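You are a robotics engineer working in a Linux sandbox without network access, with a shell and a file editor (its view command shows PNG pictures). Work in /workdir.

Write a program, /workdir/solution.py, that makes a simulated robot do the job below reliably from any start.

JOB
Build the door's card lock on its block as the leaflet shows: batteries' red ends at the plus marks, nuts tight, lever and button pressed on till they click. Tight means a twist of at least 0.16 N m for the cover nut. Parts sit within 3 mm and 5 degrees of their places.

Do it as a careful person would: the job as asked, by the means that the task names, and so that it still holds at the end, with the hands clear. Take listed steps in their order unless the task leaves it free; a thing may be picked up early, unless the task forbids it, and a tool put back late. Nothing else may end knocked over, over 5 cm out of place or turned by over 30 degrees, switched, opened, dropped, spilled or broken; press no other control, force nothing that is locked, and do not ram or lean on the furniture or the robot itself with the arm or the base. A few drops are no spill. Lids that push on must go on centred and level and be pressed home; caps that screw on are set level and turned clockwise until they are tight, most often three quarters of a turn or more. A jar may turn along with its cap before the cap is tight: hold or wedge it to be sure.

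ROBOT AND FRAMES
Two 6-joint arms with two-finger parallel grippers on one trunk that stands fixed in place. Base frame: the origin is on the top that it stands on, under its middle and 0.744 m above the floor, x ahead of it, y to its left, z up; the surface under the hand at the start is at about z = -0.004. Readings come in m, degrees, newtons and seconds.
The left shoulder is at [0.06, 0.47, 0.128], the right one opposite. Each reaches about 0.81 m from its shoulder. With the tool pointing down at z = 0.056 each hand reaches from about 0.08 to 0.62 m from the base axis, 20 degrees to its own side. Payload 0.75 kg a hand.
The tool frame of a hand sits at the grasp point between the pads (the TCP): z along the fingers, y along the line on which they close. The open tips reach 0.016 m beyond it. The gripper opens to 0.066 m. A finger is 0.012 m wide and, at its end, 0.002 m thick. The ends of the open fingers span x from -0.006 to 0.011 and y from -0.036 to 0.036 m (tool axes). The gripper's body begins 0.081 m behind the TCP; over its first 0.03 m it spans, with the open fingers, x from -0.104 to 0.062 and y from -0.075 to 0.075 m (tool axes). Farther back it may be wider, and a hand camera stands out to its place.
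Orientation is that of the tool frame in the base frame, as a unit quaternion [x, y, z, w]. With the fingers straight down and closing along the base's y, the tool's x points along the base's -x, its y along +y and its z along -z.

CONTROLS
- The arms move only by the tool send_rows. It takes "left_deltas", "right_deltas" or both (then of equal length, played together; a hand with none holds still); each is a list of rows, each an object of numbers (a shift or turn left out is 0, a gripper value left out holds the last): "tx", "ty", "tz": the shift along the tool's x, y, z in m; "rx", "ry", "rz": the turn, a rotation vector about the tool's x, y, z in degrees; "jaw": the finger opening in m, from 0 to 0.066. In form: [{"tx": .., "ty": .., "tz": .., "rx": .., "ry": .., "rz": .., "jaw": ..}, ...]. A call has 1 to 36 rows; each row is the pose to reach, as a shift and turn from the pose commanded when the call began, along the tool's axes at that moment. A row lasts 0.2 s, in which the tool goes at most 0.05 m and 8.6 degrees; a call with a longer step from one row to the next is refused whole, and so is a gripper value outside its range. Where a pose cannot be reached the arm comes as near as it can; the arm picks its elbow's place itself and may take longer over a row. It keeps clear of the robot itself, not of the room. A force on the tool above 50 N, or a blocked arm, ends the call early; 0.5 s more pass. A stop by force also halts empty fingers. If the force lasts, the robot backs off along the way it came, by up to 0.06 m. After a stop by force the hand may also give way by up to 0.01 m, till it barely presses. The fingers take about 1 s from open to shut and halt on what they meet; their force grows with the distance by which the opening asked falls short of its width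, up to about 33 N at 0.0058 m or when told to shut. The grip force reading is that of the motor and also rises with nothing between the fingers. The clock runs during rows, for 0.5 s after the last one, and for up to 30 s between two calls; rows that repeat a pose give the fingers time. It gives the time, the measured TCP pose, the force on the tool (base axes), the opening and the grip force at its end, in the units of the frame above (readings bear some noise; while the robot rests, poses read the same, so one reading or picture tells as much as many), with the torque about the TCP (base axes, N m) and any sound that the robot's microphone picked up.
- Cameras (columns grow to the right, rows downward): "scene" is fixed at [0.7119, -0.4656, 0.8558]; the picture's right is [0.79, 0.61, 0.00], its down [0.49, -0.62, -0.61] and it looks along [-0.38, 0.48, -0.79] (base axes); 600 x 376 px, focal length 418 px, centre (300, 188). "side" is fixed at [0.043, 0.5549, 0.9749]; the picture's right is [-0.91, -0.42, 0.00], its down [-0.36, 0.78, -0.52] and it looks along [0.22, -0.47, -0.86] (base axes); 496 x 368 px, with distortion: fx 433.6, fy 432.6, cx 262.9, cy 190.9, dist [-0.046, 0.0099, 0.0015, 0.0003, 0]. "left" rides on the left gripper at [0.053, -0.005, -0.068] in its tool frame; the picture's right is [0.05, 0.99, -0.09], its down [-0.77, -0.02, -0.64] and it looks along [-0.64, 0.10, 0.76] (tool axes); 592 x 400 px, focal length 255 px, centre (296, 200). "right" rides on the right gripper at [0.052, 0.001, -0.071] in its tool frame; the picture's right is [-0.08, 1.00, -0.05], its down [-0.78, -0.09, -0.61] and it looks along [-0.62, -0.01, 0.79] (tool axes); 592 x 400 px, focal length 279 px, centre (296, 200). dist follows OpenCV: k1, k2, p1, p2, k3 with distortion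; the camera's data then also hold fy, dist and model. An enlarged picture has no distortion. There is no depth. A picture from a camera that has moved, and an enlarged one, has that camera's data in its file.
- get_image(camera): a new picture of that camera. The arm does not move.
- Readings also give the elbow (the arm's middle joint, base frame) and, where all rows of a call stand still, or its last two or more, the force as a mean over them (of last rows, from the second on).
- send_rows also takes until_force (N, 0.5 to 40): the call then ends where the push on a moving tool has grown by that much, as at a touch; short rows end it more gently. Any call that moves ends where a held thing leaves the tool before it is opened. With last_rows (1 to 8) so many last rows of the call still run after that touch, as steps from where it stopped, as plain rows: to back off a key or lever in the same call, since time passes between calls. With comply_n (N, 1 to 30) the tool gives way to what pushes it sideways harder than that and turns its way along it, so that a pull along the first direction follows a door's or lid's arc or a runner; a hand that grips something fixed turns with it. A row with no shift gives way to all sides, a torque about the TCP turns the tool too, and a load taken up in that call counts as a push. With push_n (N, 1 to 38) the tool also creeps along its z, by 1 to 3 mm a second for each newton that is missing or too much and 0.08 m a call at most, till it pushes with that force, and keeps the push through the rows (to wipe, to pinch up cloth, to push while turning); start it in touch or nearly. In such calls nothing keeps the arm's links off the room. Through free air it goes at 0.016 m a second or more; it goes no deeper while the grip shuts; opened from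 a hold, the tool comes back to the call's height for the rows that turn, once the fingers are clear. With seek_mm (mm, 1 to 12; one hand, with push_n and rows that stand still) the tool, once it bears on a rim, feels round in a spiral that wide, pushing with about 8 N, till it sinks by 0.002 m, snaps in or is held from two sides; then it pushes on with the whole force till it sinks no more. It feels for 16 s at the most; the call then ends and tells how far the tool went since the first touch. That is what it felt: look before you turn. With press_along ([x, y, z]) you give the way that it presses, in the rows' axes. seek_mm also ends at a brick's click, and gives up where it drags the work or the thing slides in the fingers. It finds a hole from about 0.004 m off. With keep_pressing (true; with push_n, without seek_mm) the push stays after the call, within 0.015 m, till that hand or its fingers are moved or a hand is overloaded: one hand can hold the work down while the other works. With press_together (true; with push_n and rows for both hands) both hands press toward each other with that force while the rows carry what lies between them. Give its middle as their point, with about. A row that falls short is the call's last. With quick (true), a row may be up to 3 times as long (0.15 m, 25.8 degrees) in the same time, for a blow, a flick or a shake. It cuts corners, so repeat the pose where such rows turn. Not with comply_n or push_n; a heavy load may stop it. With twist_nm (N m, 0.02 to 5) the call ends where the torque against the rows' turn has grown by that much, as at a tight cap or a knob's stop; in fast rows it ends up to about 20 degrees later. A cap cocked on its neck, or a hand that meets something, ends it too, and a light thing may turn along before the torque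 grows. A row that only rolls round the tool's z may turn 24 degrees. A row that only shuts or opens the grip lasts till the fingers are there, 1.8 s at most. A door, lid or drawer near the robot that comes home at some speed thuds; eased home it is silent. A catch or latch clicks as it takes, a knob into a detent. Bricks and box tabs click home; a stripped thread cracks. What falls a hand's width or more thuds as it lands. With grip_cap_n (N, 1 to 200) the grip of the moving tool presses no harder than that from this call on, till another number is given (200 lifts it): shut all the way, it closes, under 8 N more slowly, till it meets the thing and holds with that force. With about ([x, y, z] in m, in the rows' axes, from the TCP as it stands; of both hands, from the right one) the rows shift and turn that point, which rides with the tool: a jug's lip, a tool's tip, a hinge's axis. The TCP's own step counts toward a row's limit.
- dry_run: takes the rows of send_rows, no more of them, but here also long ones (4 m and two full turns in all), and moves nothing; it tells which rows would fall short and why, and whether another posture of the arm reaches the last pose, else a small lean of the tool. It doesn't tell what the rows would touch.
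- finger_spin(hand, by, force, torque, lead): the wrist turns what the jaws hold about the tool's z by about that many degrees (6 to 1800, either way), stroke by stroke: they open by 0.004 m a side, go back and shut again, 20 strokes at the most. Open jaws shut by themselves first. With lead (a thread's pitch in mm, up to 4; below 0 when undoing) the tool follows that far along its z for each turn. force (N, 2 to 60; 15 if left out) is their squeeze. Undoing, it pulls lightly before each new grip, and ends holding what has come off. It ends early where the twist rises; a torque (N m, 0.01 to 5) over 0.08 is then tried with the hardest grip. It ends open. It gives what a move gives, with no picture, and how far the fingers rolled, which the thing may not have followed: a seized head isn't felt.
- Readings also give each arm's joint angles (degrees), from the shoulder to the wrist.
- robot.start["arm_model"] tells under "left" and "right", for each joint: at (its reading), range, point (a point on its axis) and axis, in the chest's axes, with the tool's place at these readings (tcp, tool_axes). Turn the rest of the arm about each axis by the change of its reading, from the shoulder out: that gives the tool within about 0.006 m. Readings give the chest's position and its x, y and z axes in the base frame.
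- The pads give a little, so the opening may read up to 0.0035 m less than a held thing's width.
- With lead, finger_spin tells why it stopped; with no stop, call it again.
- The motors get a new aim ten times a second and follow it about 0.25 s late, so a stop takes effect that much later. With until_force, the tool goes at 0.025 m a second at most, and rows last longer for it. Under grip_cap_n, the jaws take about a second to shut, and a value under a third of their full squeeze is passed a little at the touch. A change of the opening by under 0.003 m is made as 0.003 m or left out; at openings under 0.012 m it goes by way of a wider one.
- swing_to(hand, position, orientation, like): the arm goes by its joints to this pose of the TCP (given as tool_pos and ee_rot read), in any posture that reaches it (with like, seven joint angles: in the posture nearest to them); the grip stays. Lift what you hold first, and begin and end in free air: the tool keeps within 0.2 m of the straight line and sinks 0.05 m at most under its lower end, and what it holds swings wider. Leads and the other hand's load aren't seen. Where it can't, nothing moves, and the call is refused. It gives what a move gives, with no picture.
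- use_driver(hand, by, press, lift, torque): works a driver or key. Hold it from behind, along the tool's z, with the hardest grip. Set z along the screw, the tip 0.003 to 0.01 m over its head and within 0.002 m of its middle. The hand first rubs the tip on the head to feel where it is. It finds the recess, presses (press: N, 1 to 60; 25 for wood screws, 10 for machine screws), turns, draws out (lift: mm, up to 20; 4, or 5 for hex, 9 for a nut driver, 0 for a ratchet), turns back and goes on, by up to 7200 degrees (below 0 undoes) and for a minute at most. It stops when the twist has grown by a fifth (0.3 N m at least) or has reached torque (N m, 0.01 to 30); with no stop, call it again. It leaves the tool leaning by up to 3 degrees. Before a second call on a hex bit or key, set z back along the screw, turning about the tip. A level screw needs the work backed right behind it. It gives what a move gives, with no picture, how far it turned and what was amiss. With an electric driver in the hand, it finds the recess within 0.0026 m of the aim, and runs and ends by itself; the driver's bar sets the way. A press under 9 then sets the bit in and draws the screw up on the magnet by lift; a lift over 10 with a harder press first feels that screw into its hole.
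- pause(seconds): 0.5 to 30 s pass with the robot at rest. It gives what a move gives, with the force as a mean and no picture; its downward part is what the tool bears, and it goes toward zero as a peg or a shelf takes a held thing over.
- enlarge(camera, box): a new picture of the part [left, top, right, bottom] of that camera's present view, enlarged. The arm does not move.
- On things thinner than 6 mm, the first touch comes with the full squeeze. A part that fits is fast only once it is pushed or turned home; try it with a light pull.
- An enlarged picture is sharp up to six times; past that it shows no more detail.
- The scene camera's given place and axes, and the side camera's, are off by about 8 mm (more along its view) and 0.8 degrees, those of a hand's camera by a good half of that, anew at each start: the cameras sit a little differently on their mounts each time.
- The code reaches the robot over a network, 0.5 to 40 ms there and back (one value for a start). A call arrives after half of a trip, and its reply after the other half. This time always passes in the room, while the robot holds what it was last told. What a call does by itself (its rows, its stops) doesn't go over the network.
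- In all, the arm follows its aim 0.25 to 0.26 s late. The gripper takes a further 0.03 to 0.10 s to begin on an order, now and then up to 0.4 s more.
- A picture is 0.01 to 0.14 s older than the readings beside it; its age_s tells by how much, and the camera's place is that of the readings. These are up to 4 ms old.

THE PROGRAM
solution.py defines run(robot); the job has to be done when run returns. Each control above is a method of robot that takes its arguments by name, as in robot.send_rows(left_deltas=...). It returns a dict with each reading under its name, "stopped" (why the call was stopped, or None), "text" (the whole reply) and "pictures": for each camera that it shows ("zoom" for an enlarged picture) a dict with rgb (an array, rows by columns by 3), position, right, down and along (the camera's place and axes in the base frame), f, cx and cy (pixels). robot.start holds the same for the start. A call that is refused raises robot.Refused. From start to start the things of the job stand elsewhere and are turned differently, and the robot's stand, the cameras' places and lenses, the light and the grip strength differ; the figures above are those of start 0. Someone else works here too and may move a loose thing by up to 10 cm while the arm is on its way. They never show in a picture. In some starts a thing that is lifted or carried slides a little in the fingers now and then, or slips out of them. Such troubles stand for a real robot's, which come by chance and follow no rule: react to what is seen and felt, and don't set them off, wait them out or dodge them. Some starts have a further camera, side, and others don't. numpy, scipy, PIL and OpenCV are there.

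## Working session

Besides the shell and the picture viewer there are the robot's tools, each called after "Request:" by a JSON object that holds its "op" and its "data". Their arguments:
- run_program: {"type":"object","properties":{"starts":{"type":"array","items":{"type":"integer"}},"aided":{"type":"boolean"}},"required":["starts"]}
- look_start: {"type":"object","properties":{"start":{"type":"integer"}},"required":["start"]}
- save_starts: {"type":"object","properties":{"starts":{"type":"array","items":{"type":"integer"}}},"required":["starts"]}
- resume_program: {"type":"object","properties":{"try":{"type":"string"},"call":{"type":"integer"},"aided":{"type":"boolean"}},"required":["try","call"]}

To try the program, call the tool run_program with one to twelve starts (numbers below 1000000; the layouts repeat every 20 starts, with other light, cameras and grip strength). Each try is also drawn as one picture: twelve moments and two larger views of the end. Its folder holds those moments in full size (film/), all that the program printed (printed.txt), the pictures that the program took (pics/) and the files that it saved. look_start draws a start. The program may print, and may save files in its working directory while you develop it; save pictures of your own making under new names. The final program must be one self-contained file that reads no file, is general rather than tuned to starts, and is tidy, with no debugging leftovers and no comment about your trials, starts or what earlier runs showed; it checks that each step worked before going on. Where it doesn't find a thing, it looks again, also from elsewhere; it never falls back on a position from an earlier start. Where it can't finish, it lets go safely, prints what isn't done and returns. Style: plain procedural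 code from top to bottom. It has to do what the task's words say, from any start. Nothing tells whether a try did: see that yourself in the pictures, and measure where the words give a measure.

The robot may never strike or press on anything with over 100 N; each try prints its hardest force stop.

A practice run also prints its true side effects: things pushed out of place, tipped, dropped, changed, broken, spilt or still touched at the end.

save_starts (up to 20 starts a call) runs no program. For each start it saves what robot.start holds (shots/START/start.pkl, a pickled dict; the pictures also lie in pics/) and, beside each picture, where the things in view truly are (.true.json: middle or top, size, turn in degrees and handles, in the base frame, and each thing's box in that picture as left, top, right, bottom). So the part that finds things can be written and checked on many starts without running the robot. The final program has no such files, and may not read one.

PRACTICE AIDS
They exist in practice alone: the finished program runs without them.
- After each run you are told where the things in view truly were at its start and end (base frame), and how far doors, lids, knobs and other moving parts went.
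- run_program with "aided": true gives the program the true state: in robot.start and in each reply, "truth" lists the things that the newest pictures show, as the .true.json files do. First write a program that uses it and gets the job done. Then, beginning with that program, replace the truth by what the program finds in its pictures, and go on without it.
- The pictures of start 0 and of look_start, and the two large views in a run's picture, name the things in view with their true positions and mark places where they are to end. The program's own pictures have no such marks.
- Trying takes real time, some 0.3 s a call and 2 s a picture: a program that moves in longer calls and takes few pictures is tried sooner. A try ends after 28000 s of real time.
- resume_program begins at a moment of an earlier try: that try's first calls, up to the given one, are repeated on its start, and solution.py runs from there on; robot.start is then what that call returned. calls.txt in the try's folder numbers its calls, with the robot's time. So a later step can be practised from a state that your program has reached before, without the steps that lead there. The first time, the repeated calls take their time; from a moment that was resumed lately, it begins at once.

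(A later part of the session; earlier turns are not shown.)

Request:
{"op": "run_program", "data": {"starts": [1012,1013,1014,1015,1016,1017,1018,1019,1020,1021], "aided": true}}

```text
start 1012: the program ran to its end; ended at 2990 s after 2244 calls; force stops 0; side effects: none; picture: runs/057_start1012/film.png
truly, at the start (base frame, m): square spindle middle [0.374, 0.203, 0.039], turned -44.0 degrees; spring cassette middle [0.405, 0.326, 0.011], turned -124.0 degrees; clutch wheel middle [0.334, 0.25, 0.011], turned -116.0 degrees; bolt bush middle [0.221, -0.388, 0.011], turned -90.0 degrees; lock motor middle [0.286, 0.219, 0.015], turned -114.0 degrees; reader circuit middle [0.251, 0.346, 0.009], turned 118.0 degrees; battery holder middle [0.47, -0.353, 0.012], turned -50.0 degrees; lock battery middle [0.473, -0.244, 0.012], turned 98.0 degrees; lock battery middle [0.161, -0.211, 0.012], turned -59.0 degrees; lock battery middle [0.148, -0.093, 0.012], turned -51.0 degrees; lock cover middle [0.228, -0.067, 0.026], turned 87.0 degrees; cover nut middle [0.251, -0.28, 0.013], turned 85.0 degrees; cover nut middle [0.189, 0.308, 0.013], turned -93.0 degrees; bolt button middle [0.33, -0.472, 0.005], turned -120.0 degrees; lock lever middle [0.161, 0.175, 0.017], turned -156.0 degrees; lock block middle [0.363, -0.053, 0.047], turned -86.0 degrees
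truly, at the end (base frame, m): square spindle middle [0.45, 0.128, 0.009], turned 41.0 degrees; spring cassette middle [0.405, 0.326, 0.011], turned -124.0 degrees; clutch wheel middle [0.335, 0.251, 0.011], turned -116.0 degrees; bolt bush middle [0.355, 0.05, 0.057], turned 61.0 degrees; lock motor middle [0.361, -0.04, 0.061], turned -86.0 degrees; reader circuit middle [0.435, -0.011, 0.034], turned -116.0 degrees; battery holder middle [0.369, -0.139, 0.058], turned -85.0 degrees; lock battery middle [0.387, -0.137, 0.061], turned -85.0 degrees; lock battery middle [-0.084, -0.293, 0.001], turned -48.0 degrees; lock battery middle [0.352, -0.14, 0.061], turned -85.0 degrees; lock cover middle [0.362, -0.051, 0.07], turned -86.0 degrees; cover nut middle [0.373, -0.187, 0.088], turned 99.0 degrees; cover nut middle [0.352, 0.084, 0.088], turned -95.0 degrees; bolt button middle [0.474, -0.026, 0.013], turned 29.0 degrees; lock lever middle [0.162, 0.175, 0.017], turned -156.0 degrees; lock block middle [0.362, -0.052, 0.047], turned -86.0 degrees
Once more: the spindle was dropped.
Once more: the spindle has moved.
Once more: no hand can take the spindle as it lies.
Once more: no hand can take the spindle as it lies.
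UNRECOVERED spindle
Once more: the bush was dropped.
Once more: the bush has moved.
Once more: the bush is not where it was.
Once more: the motor was dropped.
Once more: the circuit was dropped.
Once more: the circuit is not where it was.
Once more: the circuit is not where it was.
Once more: the circuit is not where it was.
UNRECOVERED circuit
Once more: the holder was dropped.
Once more: the battery was dropped.
Once more: the battery is not where it was.
Once more: the battery is not where it was.
Once more: the battery is not where it was.
UNRECOVERED battery
Once more: the cover was dropped.
Once more: the button was dropped.
Once more: the button is not where it was.
Once more: the button is not where it was.
Once more: the button is not where it was.
UNRECOVERED button
The lock is built.

start 1013: the program ran to its end; ended at 2978 s after 1989 calls; force stops 0; side effects: none; picture: runs/057_start1013/film.png
truly, at the start (base frame, m): square spindle middle [0.501, 0.265, 0.043], turned -169.0 degrees; spring cassette middle [0.273, 0.42, 0.015], turned 1.0 degrees; clutch wheel middle [0.453, 0.289, 0.015], turned 86.0 degrees; bolt bush middle [0.483, 0.404, 0.016], turned -114.0 degrees; lock motor middle [0.547, 0.274, 0.02], turned 100.0 degrees; reader circuit middle [0.348, 0.428, 0.018], turned 21.0 degrees; battery holder middle [0.432, -0.335, 0.017], turned -163.0 degrees; lock battery middle [0.334, -0.215, 0.016], turned -173.0 degrees; lock battery middle [0.193, -0.134, 0.016], turned 170.0 degrees; lock battery middle [0.241, -0.183, 0.016], turned 85.0 degrees; lock cover middle [0.23, 0.044, 0.03], turned -100.0 degrees; cover nut middle [0.254, -0.241, 0.018], turned -90.0 degrees; cover nut middle [0.285, -0.275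, 0.018], turned -106.0 degrees; bolt button middle [0.337, -0.32, 0.021], turned 169.0 degrees; lock lever middle [0.262, 0.331, 0.022], turned 96.0 degrees; lock block middle [0.424, 0.032, 0.052], turned -97.0 degrees
truly, at the end (base frame, m): square spindle middle [0.431, 0.086, 0.069], turned -97.0 degrees; spring cassette middle [0.431, 0.086, 0.061], turned -97.0 degrees; clutch wheel middle [0.431, 0.086, 0.073], turned 81.0 degrees; bolt bush middle [0.436, 0.133, 0.062], turned -169.0 degrees; lock motor middle [0.55, 0.167, 0.019], turned 84.0 degrees; reader circuit middle [0.421, 0.008, 0.064], turned -97.0 degrees; battery holder middle [0.415, -0.054, 0.063], turned -97.0 degrees; lock battery middle [0.433, -0.056, 0.065], turned -97.0 degrees; lock cover middle [0.424, 0.032, 0.074], turned -97.0 degrees; cover nut middle [0.44, 0.167, 0.093], turned -145.0 degrees; cover nut middle [0.409, -0.103, 0.093], turned 169.0 degrees; bolt button middle [0.436, 0.133, 0.096], turned 73.0 degrees; lock lever middle [0.392, 0.091, 0.103], turned -97.0 degrees; door lock work board middle [0.365, 0.039, 0.015], turned -97.0 degrees; lock block middle [0.425, 0.032, 0.052], turned -97.0 degrees
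Once more: the cassette was dropped.
Once more: the bush was dropped.
Once more: the motor was dropped.
Once more: the motor is not where it was.
Once more: no motor was found.
Once more: no motor was found.
UNRECOVERED motor
Once more: the circuit was dropped.
Once more: the holder was dropped.
Once more: the battery was dropped.
Once more: the lever was dropped.
Once more: the lever is not where it was.
Once more: the lever is not where it was.
Once more: the button was dropped.
The lock is built.

start 1014: the program ran to its end; ended at 1892 s after 1163 calls; force stops 0; side effects: none; picture: runs/057_start1014/film.png
truly, at the start (base frame, m): square spindle middle [0.425, 0.211, 0.043], turned 152.0 degrees; spring cassette middle [0.23, 0.324, 0.015], turned 159.0 degrees; clutch wheel middle [0.426, 0.275, 0.015], turned 61.0 degrees; bolt bush middle [0.468, 0.299, 0.016], turned -50.0 degrees; lock motor middle [0.328, 0.148, 0.02], turned 110.0 degrees; reader circuit middle [0.398, 0.325, 0.018], turned -97.0 degrees; battery holder middle [0.454, -0.479, 0.006], turned -13.0 degrees; lock battery middle [0.524, -0.315, 0.015], turned 174.0 degrees; lock battery middle [0.222, -0.305, 0.016], turned 92.0 degrees; lock battery middle [0.183, -0.166, 0.016], turned -66.0 degrees; lock cover middle [0.245, -0.045, 0.03], turned -89.0 degrees; cover nut middle [0.271, -0.342, 0.018], turned 93.0 degrees; cover nut middle [0.354, -0.423, 0.018], turned -81.0 degrees; bolt button middle [0.378, -0.469, 0.01], turned -155.0 degrees; lock lever middle [0.189, 0.157, 0.019], turned -75.0 degrees; lock block middle [0.397, -0.053, 0.052], turned -86.0 degrees
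truly, at the end (base frame, m): square spindle middle [0.395, 0.001, 0.069], turned 3.0 degrees; spring cassette middle [0.394, 0.001, 0.061], turned 2.0 degrees; clutch wheel middle [0.394, 0.002, 0.073], turned 3.0 degrees; bolt bush middle [0.391, 0.049, 0.062], turned -79.0 degrees; lock motor middle [0.397, -0.042, 0.066], turned 93.0 degrees; reader circuit middle [0.4, -0.078, 0.064], turned -87.0 degrees; battery holder middle [0.403, -0.14, 0.063], turned -87.0 degrees; lock battery middle [0.421, -0.139, 0.065], turned -87.0 degrees; lock battery middle [0.403, -0.14, 0.065], turned 93.0 degrees; lock battery middle [0.385, -0.141, 0.065], turned -86.0 degrees; lock cover middle [0.397, -0.053, 0.074], turned -86.0 degrees; cover nut middle [0.389, 0.083, 0.093], turned 70.0 degrees; cover nut middle [0.406, -0.189, 0.093], turned -23.0 degrees; bolt button middle [0.391, 0.049, 0.096], turned -129.0 degrees; lock lever middle [0.355, 0.001, 0.103], turned -89.0 degrees; lock block middle [0.398, -0.053, 0.052], turned -86.0 degrees
Once more: the spindle was dropped.
Once more: the cassette was dropped.
Once more: the wheel was dropped.
Once more: the motor was dropped.
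Once more: the circuit was dropped.
Once more: the battery was dropped.
Once more: the cover was dropped.
Once more: the nut was dropped.
Once more: a pose is out of reach.
Once more: the lever was dropped.
Once more: the button was dropped.
The lock is built.

start 1015: the program ran to its end; ended at 3203 s after 2019 calls; force stops 0; side effects: none; picture: runs/057_start1015/film.png
truly, at the start (base frame, m): square spindle middle [0.425, 0.21, 0.038], turned -91.0 degrees; spring cassette middle [0.396, 0.268, 0.01], turned 136.0 degrees; clutch wheel middle [0.3, 0.091, 0.01], turned 67.0 degrees; bolt bush middle [0.292, 0.322, 0.01], turned -175.0 degrees; lock motor middle [0.221, 0.138, 0.014], turned 175.0 degrees; reader circuit middle [0.416, 0.345, 0.012], turned 177.0 degrees; battery holder middle [0.335, -0.453, 0.007], turned -41.0 degrees; lock battery middle [0.47, -0.273, 0.011], turned -85.0 degrees; lock battery middle [0.42, -0.278, 0.011], turned -85.0 degrees; lock battery middle [0.508, -0.223, 0.011], turned 86.0 degrees; lock cover middle [0.239, -0.079, 0.025], turned 85.0 degrees; cover nut middle [0.29, -0.282, 0.012], turned 130.0 degrees; cover nut middle [0.253, -0.415, 0.012], turned 67.0 degrees; bolt button middle [0.324, -0.339, 0.015], turned 28.0 degrees; lock lever middle [0.168, 0.24, 0.022], turned 164.0 degrees; lock block middle [0.398, -0.034, 0.046], turned -85.0 degrees
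truly, at the end (base frame, m): square spindle middle [0.393, 0.022, 0.064], turned -175.0 degrees; spring cassette middle [0.392, 0.022, 0.056], turned -175.0 degrees; clutch wheel middle [0.393, 0.022, 0.068], turned -175.0 degrees; bolt bush middle [0.388, 0.069, 0.056], turned 142.0 degrees; lock motor middle [0.399, -0.01, 0.06], turned 106.0 degrees; reader circuit middle [0.4, -0.057, 0.058], turned -85.0 degrees; battery holder middle [0.407, -0.119, 0.057], turned -85.0 degrees; lock battery middle [0.389, -0.121, 0.06], turned -84.0 degrees; lock battery middle [0.425, -0.117, 0.06], turned -85.0 degrees; lock battery middle [0.407, -0.119, 0.06], turned 95.0 degrees; lock cover middle [0.399, -0.033, 0.069], turned -85.0 degrees; cover nut middle [0.411, -0.169, 0.087], turned 171.0 degrees; cover nut middle [0.412, -0.2, 0.056], turned -153.0 degrees; bolt button middle [0.252, -0.073, 0.016], turned -54.0 degrees; lock lever middle [0.354, 0.018, 0.097], turned -85.0 degrees; door lock work board middle [0.338, -0.039, 0.009], turned -85.0 degrees
Once more: the spindle was dropped.
Once more: no hand can take the spindle as it lies.
Once more: no hand can take the spindle as it lies.
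Once more: no hand can take the spindle as it lies.
Once more: the wheel was dropped.
Once more: the motor was dropped.
Once more: no motor was found.
Once more: no motor was found.
Once more: no motor was found.
UNRECOVERED motor
Once more: the circuit was dropped.
Once more: the holder was dropped.
Once more: the battery was dropped.
Once more: the cover was dropped.
Once more: the cover slipped out of the fingers.
Once more: the cover slipped out of the fingers.
Once more: the lock can't be made out.
Once more: the nut was dropped.
Once more: the nut was dropped.
Once more: the nut is not where it was.
Once more: no nut was found.
Once more: no nut was found.
Once more: no nut was found.
UNRECOVERED nut
Once more: the lever slipped out of the fingers.
Once more: the lever was dropped.
Once more: the button was dropped.
Once more: the hand met something.
Once more: the hand met something.
Once more: the hand met something.
UNRECOVERED button
The lock is built.

start 1016: the program ran to its end; ended at 5595 s after 2853 calls; force stops 0; side effects: none; picture: runs/057_start1016/film.png
truly, at the start (base frame, m): square spindle middle [0.449, 0.232, 0.042], turned 71.0 degrees; spring cassette middle [0.504, 0.346, 0.014], turned 79.0 degrees; clutch wheel middle [0.364, 0.203, 0.014], turned -143.0 degrees; bolt bush middle [0.23, -0.354, 0.015], turned 113.0 degrees; lock motor middle [0.321, 0.267, 0.019], turned 152.0 degrees; reader circuit middle [0.167, 0.094, 0.015], turned 17.0 degrees; battery holder middle [0.37, -0.424, 0.011], turned -160.0 degrees; lock battery middle [0.542, -0.254, 0.004], turned -35.0 degrees; lock battery middle [0.48, -0.237, 0.015], turned -97.0 degrees; lock battery middle [0.233, -0.27, 0.015], turned -159.0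 degrees; lock cover middle [0.251, 0.014, 0.029], turned 90.0 degrees; cover nut middle [0.287, -0.17, 0.017], turned -44.0 degrees; cover nut middle [0.295, 0.341, 0.017], turned -87.0 degrees; bolt button middle [0.324, -0.355, 0.02], turned -178.0 degrees; lock lever middle [0.246, 0.296, 0.026], turned -172.0 degrees; lock block middle [0.396, -0.007, 0.05], turned -91.0 degrees
truly, at the end (base frame, m): square spindle middle [0.393, 0.05, 0.068], turned 88.0 degrees; spring cassette middle [0.392, -0.008, 0.065], turned 177.0 degrees; clutch wheel middle [0.393, 0.051, 0.06], turned -2.0 degrees; bolt bush middle [0.395, 0.097, 0.061], turned 97.0 degrees; lock motor middle [0.445, 0.091, 0.063], turned 0.0 degrees; reader circuit middle [0.206, 0.044, 0.017], turned -71.0 degrees; battery holder middle [0.388, -0.092, 0.062], turned -92.0 degrees; lock battery middle [0.37, -0.092, 0.064], turned -92.0 degrees; lock battery middle [0.389, -0.092, 0.064], turned 88.0 degrees; lock battery middle [0.406, -0.093, 0.064], turned -91.0 degrees; lock cover middle [0.391, -0.004, 0.073], turned -92.0 degrees; cover nut middle [0.387, -0.14, 0.091], turned 44.0 degrees; cover nut middle [0.395, 0.131, 0.091], turned 39.0 degrees; bolt button middle [0.508, 0.035, 0.016], turned -143.0 degrees; lock lever middle [0.353, 0.052, 0.101], turned -92.0 degrees
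Once more: the cassette was dropped.
Once more: the cassette is not where it was.
Once more: no hand can take the cassette as it lies.
Once more: the cassette is not where it was.
UNRECOVERED cassette
Once more: the bush was dropped.
Once more: the wheel was dropped.
Once more: the wheel does not sit as it should.
Once more: the wheel is not where it was.
Once more: the wheel is not where it was.
UNRECOVERED wheel
Once more: the motor was dropped.
Once more: the motor is not where it was.
Once more: the motor is not where it was.
Once more: the motor is not where it was.
UNRECOVERED motor
Once more: the circuit was dropped.
Once more: the circuit is not where it was.
Once more: the circuit is not where it was.
Once more: the circuit is not in the fingers as it should be.
UNRECOVERED circuit
Once more: the holder was dropped.
Once more: the holder is not where it was.
Once more: the holder is not where it was.
Once more: the cover is not where it was.
Once more: the cover slipped out of the fingers.
Once more: the cover won't go into its place.
Once more: a pose is out of reach.
Once more: the lever was dropped.
Once more: the lever is not where it was.
Once more: the button was dropped.
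Once more: the button is not where it was.
Once more: the button is not where it was.
Once more: the button is not where it was.
UNRECOVERED button
The lock is built.

start 1017: the program ran to its end; ended at 2857 s after 1903 calls; force stops 0; side effects: none; picture: runs/057_start1017/film.png
truly, at the start (base frame, m): square spindle middle [0.465, 0.216, 0.039], turned 158.0 degrees; spring cassette middle [0.352, 0.344, 0.011], turned -9.0 degrees; clutch wheel middle [0.407, 0.249, 0.011], turned 113.0 degrees; bolt bush middle [0.543, 0.342, 0.001], turned -105.0 degrees; lock motor middle [0.186, -0.06, 0.016], turned -177.0 degrees; reader circuit middle [0.444, 0.344, 0.014], turned 80.0 degrees; battery holder middle [0.419, -0.373, 0.013], turned 24.0 degrees; lock battery middle [0.465, -0.135, 0.012], turned 81.0 degrees; lock battery middle [0.512, -0.293, 0.001], turned -91.0 degrees; lock battery middle [0.396, -0.277, 0.012], turned 88.0 degrees; lock cover middle [0.256, -0.02, 0.026], turned 94.0 degrees; cover nut middle [0.216, -0.232, 0.014], turned -108.0 degrees; cover nut middle [0.223, -0.386, 0.014], turned 4.0 degrees; bolt button middle [0.336, -0.384, 0.017], turned -131.0 degrees; lock lever middle [0.206, 0.235, 0.015], turned -70.0 degrees; lock block middle [0.396, -0.019, 0.048], turned -94.0 degrees
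truly, at the end (base frame, m): square spindle middle [0.402, 0.035, 0.065], turned 176.0 degrees; spring cassette middle [0.402, 0.035, 0.057], turned -94.0 degrees; clutch wheel middle [0.402, 0.035, 0.069], turned -95.0 degrees; bolt bush middle [0.522, 0.177, 0.01], turned -65.0 degrees; lock motor middle [0.399, -0.008, 0.062], turned -94.0 degrees; reader circuit middle [0.13, 0.117, 0.003], turned 77.0 degrees; battery holder middle [0.393, -0.106, 0.059], turned -94.0 degrees; lock battery middle [0.375, -0.105, 0.061], turned -94.0 degrees; lock battery middle [0.411, -0.107, 0.061], turned -94.0 degrees; lock battery middle [0.393, -0.106, 0.061], turned 86.0 degrees; lock cover middle [0.397, -0.019, 0.07], turned -94.0 degrees; cover nut middle [0.407, 0.117, 0.089], turned 91.0 degrees; cover nut middle [0.389, -0.155, 0.089], turned 13.0 degrees; bolt button middle [0.405, 0.083, 0.092], turned -115.0 degrees; lock lever middle [0.362, 0.038, 0.099], turned -94.0 degrees
Once more: the cassette was dropped.
Once more: the bush was dropped.
Once more: the bush is not where it was.
Once more: the bush is not in the fingers as it should be.
Once more: the bush is not where it was.
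UNRECOVERED bush
Once more: the wheel was dropped.
Once more: the circuit was dropped.
Once more: no circuit was found.
Once more: the circuit is not where it was.
Once more: the circuit has moved.
UNRECOVERED circuit
Once more: the cover was dropped.
Once more: the nut was dropped.
Once more: the lever was dropped.
Once more: the button was dropped.
The lock is built.

start 1018: the program ran to its end; ended at 2554 s after 2027 calls; force stops 0; side effects: none; picture: runs/057_start1018/film.png
truly, at the start (base frame, m): square spindle middle [0.433, 0.197, 0.039], turned 78.0 degrees; spring cassette middle [0.358, 0.326, 0.011], turned 27.0 degrees; clutch wheel middle [0.315, 0.178, 0.011], turned -52.0 degrees; bolt bush middle [0.35, -0.311, 0.011], turned -110.0 degrees; lock motor middle [0.288, 0.215, 0.015], turned -65.0 degrees; reader circuit middle [0.453, 0.34, 0.013], turned -154.0 degrees; battery holder middle [0.385, -0.395, 0.012], turned 3.0 degrees; lock battery middle [0.546, -0.3, 0.009], turned 12.0 degrees; lock battery middle [0.24, -0.355, 0.011], turned 176.0 degrees; lock battery middle [0.505, -0.168, 0.011], turned 77.0 degrees; lock cover middle [0.3, -0.074, 0.026], turned -85.0 degrees; cover nut middle [0.258, 0.329, 0.013], turned -20.0 degrees; cover nut middle [0.289, -0.39, 0.013], turned 162.0 degrees; bolt button middle [0.417, -0.459, 0.005], turned 127.0 degrees; lock lever middle [0.177, 0.145, 0.017], turned 174.0 degrees; lock block middle [0.408, -0.047, 0.047], turned -84.0 degrees
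truly, at the end (base frame, m): square spindle middle [0.407, 0.131, 0.009], turned -169.0 degrees; spring cassette middle [0.358, 0.326, 0.011], turned 27.0 degrees; clutch wheel middle [0.315, 0.178, 0.011], turned -52.0 degrees; bolt bush middle [0.398, 0.055, 0.057], turned 163.0 degrees; lock motor middle [0.407, -0.034, 0.061], turned -84.0 degrees; reader circuit middle [0.41, -0.07, 0.059], turned -84.0 degrees; battery holder middle [0.416, -0.134, 0.058], turned -84.0 degrees; lock battery middle [0.417, -0.134, 0.061], turned 96.0 degrees; lock battery middle [0.435, -0.132, 0.06], turned -84.0 degrees; lock battery middle [0.399, -0.136, 0.06], turned -85.0 degrees; lock cover middle [0.408, -0.047, 0.069], turned -84.0 degrees; cover nut middle [0.394, 0.088, 0.088], turned 32.0 degrees; cover nut middle [0.422, -0.182, 0.088], turned 76.0 degrees; bolt button middle [0.484, -0.115, 0.017], turned -85.0 degrees; lock lever middle [0.177, 0.145, 0.017], turned 174.0 degrees; door lock work board middle [0.348, -0.053, 0.01], turned -84.0 degrees
Once more: the spindle was dropped.
Once more: the spindle is not where it was.
Once more: the spindle is not where it was.
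Once more: the spindle is not where it was.
UNRECOVERED spindle
Once more: the bush was dropped.
Once more: the bush is not where it was.
Once more: the motor was dropped.
Once more: the circuit was dropped.
Once more: the hand met something.
Once more: the hand met something.
Once more: the hand met something.
Once more: the holder was dropped.
Once more: the battery is not where it was.
Once more: the battery was dropped.
Once more: the nut was dropped.
Once more: the nut was dropped.
Once more: the nut has moved.
Once more: the button was dropped.
Once more: there is no place to look from.
Once more: there is no place to look from.
Once more: there is no place to look from.
UNRECOVERED button
The lock is built.

start 1019: the program ran to its end; ended at 2568 s after 1702 calls; force stops 1, the hardest at 50 N; side effects: none; picture: runs/057_start1019/film.png
truly, at the start (base frame, m): square spindle middle [0.464, 0.285, 0.043], turned 102.0 degrees; spring cassette middle [0.524, 0.409, 0.015], turned 73.0 degrees; clutch wheel middle [0.381, 0.313, 0.015], turned -52.0 degrees; bolt bush middle [0.332, 0.459, 0.01], turned 124.0 degrees; lock motor middle [0.415, 0.353, 0.02], turned -48.0 degrees; reader circuit middle [0.394, 0.466, 0.012], turned 164.0 degrees; battery holder middle [0.334, -0.358, 0.012], turned 75.0 degrees; lock battery middle [0.172, -0.19, 0.016], turned 98.0 degrees; lock battery middle [0.332, -0.23, 0.016], turned 160.0 degrees; lock battery middle [0.212, -0.119, 0.016], turned 71.0 degrees; lock cover middle [0.212, 0.089, 0.03], turned 69.0 degrees; cover nut middle [0.25, -0.196, 0.018], turned -48.0 degrees; cover nut middle [0.248, -0.249, 0.018], turned 46.0 degrees; bolt button middle [0.294, -0.297, 0.021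], turned -61.0 degrees; lock lever middle [0.296, 0.293, 0.021], turned 59.0 degrees; lock block middle [0.39, 0.052, 0.051], turned -96.0 degrees
truly, at the end (base frame, m): square spindle middle [0.396, 0.107, 0.069], turned -6.0 degrees; spring cassette middle [0.396, 0.107, 0.061], turned 174.0 degrees; clutch wheel middle [0.507, 0.099, 0.014], turned -96.0 degrees; bolt bush middle [0.4, 0.153, 0.062], turned 152.0 degrees; lock motor middle [0.391, 0.063, 0.066], turned 84.0 degrees; reader circuit middle [0.387, 0.029, 0.064], turned -96.0 degrees; battery holder middle [0.38, -0.035, 0.063], turned -95.0 degrees; lock battery middle [0.398, -0.037, 0.065], turned -95.0 degrees; lock battery middle [0.38, -0.036, 0.065], turned 84.0 degrees; lock battery middle [0.363, -0.034, 0.065], turned -95.0 degrees; lock cover middle [0.39, 0.051, 0.074], turned -96.0 degrees; cover nut middle [0.404, 0.187, 0.092], turned -142.0 degrees; cover nut middle [0.376, -0.084, 0.092], turned 83.0 degrees; bolt button middle [0.4, 0.153, 0.096], turned 53.0 degrees; lock lever middle [0.356, 0.11, 0.102], turned -95.0 degrees; door lock work board middle [0.33, 0.058, 0.015], turned -96.0 degrees
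Once more: the cassette was dropped.
Once more: the cassette slipped out of the fingers.
Once more: the bush was dropped.
Once more: the wheel was dropped.
Once more: the wheel is not where it was.
Once more: the wheel is not where it was.
Once more: the wheel is not where it was.
UNRECOVERED wheel
Once more: the motor was dropped.
Once more: the circuit was dropped.
Once more: the circuit has moved.
Once more: the battery was dropped.
Once more: the battery is not in the fingers as it should be.
Once more: the battery is not in the fingers as it should be.
Once more: the battery is not in the fingers as it should be.
Once more: the nut was dropped.
Once more: the lever was dropped.
Once more: the hand met something.
Once more: the button was dropped.
The lock is built.

start 1020: the program ran to its end; ended at 2155 s after 1397 calls; force stops 0; side effects: none; picture: runs/057_start1020/film.png
truly, at the start (base frame, m): square spindle middle [0.427, 0.303, 0.041], turned -14.0 degrees; spring cassette middle [0.4, 0.454, 0.008], turned -47.0 degrees; clutch wheel middle [0.473, 0.341, 0.013], turned -128.0 degrees; bolt bush middle [0.455, 0.377, 0.013], turned 87.0 degrees; lock motor middle [0.33, 0.246, 0.017], turned -178.0 degrees; reader circuit middle [0.218, 0.402, 0.015], turned -77.0 degrees; battery holder middle [0.241, -0.255, 0.014], turned -178.0 degrees; lock battery middle [0.501, -0.234, 0.013], turned 60.0 degrees; lock battery middle [0.326, -0.142, 0.013], turned 176.0 degrees; lock battery middle [0.205, -0.038, 0.013], turned -137.0 degrees; lock cover middle [0.277, 0.041, 0.028], turned 98.0 degrees; cover nut middle [0.321, -0.198, 0.015], turned -21.0 degrees; cover nut middle [0.333, -0.37, 0.005], turned -4.0 degrees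; bolt button middle [0.386, -0.377, 0.007], turned 86.0 degrees; lock lever middle [0.173, 0.268, 0.016], turned -60.0 degrees; lock block middle [0.412, 0.048, 0.049], turned -87.0 degrees
truly, at the end (base frame, m): square spindle middle [0.409, 0.103, 0.067], turned -178.0 degrees; spring cassette middle [0.41, 0.103, 0.059], turned -177.0 degrees; clutch wheel middle [0.41, 0.103, 0.071], turned 2.0 degrees; bolt bush middle [0.407, 0.149, 0.059], turned 132.0 degrees; lock motor middle [0.413, 0.059, 0.063], turned 94.0 degrees; reader circuit middle [0.415, 0.023, 0.061], turned -87.0 degrees; battery holder middle [0.418, -0.039, 0.06], turned -86.0 degrees; lock battery middle [0.436, -0.037, 0.063], turned -87.0 degrees; lock battery middle [0.418, -0.039, 0.063], turned 93.0 degrees; lock battery middle [0.401, -0.04, 0.063], turned -87.0 degrees; lock cover middle [0.413, 0.049, 0.072], turned -87.0 degrees; cover nut middle [0.421, -0.088, 0.09], turned -70.0 degrees; cover nut middle [0.404, 0.184, 0.09], turned -43.0 degrees; bolt button middle [0.406, 0.15, 0.093], turned -26.0 degrees; lock lever middle [0.37, 0.101, 0.1], turned -87.0 degrees; lock block middle [0.413, 0.048, 0.049], turned -87.0 degrees
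Once more: the cassette slipped out of the fingers.
Once more: the cassette was dropped.
Once more: the cassette is not where it was.
Once more: the bush was dropped.
Once more: the wheel was dropped.
Once more: the wheel is not where it was.
Once more: the motor was dropped.
Once more: the circuit was dropped.
Once more: the holder was dropped.
Once more: the cover was dropped.
Once more: the nut was dropped.
Once more: the lever was dropped.
Once more: the button was dropped.
The lock is built.

start 1021: the program ran to its end; ended at 2934 s after 1497 calls; force stops 0; side effects: none; picture: runs/057_start1021/film.png
truly, at the start (base frame, m): square spindle middle [0.451, 0.321, 0.042], turned 107.0 degrees; spring cassette middle [0.513, 0.464, 0.012], turned 121.0 degrees; clutch wheel middle [0.294, 0.283, 0.014], turned -170.0 degrees; bolt bush middle [0.441, 0.482, 0.003], turned -70.0 degrees; reader circuit middle [0.312, 0.425, 0.016], turned 65.0 degrees; battery holder middle [0.465, -0.264, 0.015], turned 29.0 degrees; lock battery middle [0.424, -0.212, 0.015], turned -168.0 degrees; lock battery middle [0.379, -0.17, 0.015], turned 96.0 degrees; lock battery middle [0.19, -0.142, 0.015], turned 34.0 degrees; lock cover middle [0.26, 0.078, 0.029], turned 92.0 degrees; cover nut middle [0.284, -0.213, 0.016], turned 179.0 degrees; cover nut middle [0.314, -0.337, 0.005], turned -169.0 degrees; bolt button middle [0.379, -0.275, 0.019], turned -173.0 degrees; lock lever middle [0.226, 0.348, 0.026], turned 179.0 degrees; lock block middle [0.398, 0.081, 0.05], turned -91.0 degrees; door lock work board middle [0.338, 0.082, 0.013], turned -91.0 degrees
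truly, at the end (base frame, m): square spindle middle [0.399, 0.136, 0.068], turned -1.0 degrees; spring cassette middle [0.4, 0.136, 0.06], turned 179.0 degrees; clutch wheel middle [0.4, 0.136, 0.072], turned 178.0 degrees; bolt bush middle [0.4, 0.182, 0.06], turned -163.0 degrees; lock motor middle [0.398, 0.092, 0.064], turned 90.0 degrees; reader circuit middle [0.399, 0.057, 0.062], turned -91.0 degrees; battery holder middle [0.397, -0.006, 0.061], turned -90.0 degrees; lock battery middle [0.415, -0.006, 0.064], turned -90.0 degrees; lock battery middle [0.398, -0.006, 0.064], turned 89.0 degrees; lock battery middle [0.315, -0.009, 0.015], turned -78.0 degrees; lock cover middle [0.398, 0.081, 0.073], turned -91.0 degrees; cover nut middle [0.401, 0.217, 0.091], turned 61.0 degrees; cover nut middle [0.396, -0.055, 0.091], turned 19.0 degrees; bolt button middle [0.4, 0.183, 0.095], turned -65.0 degrees; lock lever middle [0.36, 0.136, 0.101], turned -91.0 degrees; lock block middle [0.399, 0.081, 0.05], turned -91.0 degrees
Once more: the spindle was dropped.
Once more: no hand can take the spindle as it lies.
Once more: the cassette was dropped.
Once more: the bush was dropped.
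Once more: the wheel was dropped.
Once more: the motor was dropped.
Once more: the circuit was dropped.
Once more: the holder was dropped.
Once more: the battery was dropped.
Once more: the battery was dropped.
Once more: no hand can take the battery as it lies.
Once more: no hand can take the battery as it lies.
Once more: no hand can take the battery as it lies.
UNRECOVERED battery
Once more: the nut was dropped.
Once more: the lever was dropped.
Once more: the lever slipped out of the fingers.
Once more: the button was dropped.
The lock is built.
```

```bash
cd /workdir && ls && ls src dev && wc -l src/*.py && cat dev/build.py && diff -rq src src_ctx14b; ls runs | tail -15
```

```text
data
dev
log.txt
mc
pics
runs
shots
solution.py
src
src_ctx10
src_ctx11
src_ctx12
src_ctx13
src_ctx14a
src_ctx14b
src_ctx4
src_ctx6
src_ctx8
src_ctx9
src_tidy1
start0
v
dev:
X0.pkl
aid.py
b1.py
b2.py
base.py
bt.py
build.py
cal.pkl
clk.py
d1.py
d1.sh
d2.py
dr.py
ds.py
e1.py
ed.py
f1.py
f2.py
f3.py
f4.py
fing.pkl
head0.py
hooks.py
hu.py
hu2.py
ident.py
ident2.py
ident3.py
k1.py
k2.py
k3.py
kin.pkl
l1.py
l2.py
l3.py
l4.py
l5.py
l6.py
lg.sh
lib0.py
m1.py
m2.py
m3.py
m4.py
m5.py
mc.py
mont.py
p1.py
p2.py
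partP.pkl
pl.py
plot.py
rel.py
rp.py
st.py
sv.py
t.py
t1.py
t2.py
t3.py
t4.py
t5.py
t6.py
t7.py
t8.py
t9.py
tr.py
tw.py
x1.py
x2.py
x3.py
x4.py
x5.py
x6.py
x7.py
x8.py
x9.py

src:
a_geom.py
b_shape.py
c_fit.py
d_parts.py
e_arm.py
f_look.py
g_plan.py
h_find.py
i_work.py
j_start.py
    80 src/a_geom.py
   186 src/b_shape.py
   201 src/c_fit.py
   221 src/d_parts.py
   260 src/e_arm.py
    83 src/f_look.py
   297 src/g_plan.py
   374 src/h_find.py
   510 src/i_work.py
    87 src/j_start.py
  2299 total
import sys,glob,base64,zlib
s='\n'.join(open(f).read() for f in sorted(glob.glob('/workdir/src/*.py')))
for f in sys.argv[1:]:
    if f.endswith('.pkl'): s+='\nSAVED=%r\n'%base64.b64encode(zlib.compress(open(f,'rb').read()))
    elif '=' in f: s+='\n'+f+'\n'
    else: s+='\n'+open(f).read()
open('/workdir/solution.py','w').write(s); compile(s,'solution.py','exec'); print(len(s.splitlines()),'lines')
056_start1007
056_start1008
056_start1009
056_start1010
056_start1011
057_start1012
057_start1013
057_start1014
057_start1015
057_start1016
057_start1017
057_start1018
057_start1019
057_start1020
057_start1021
```

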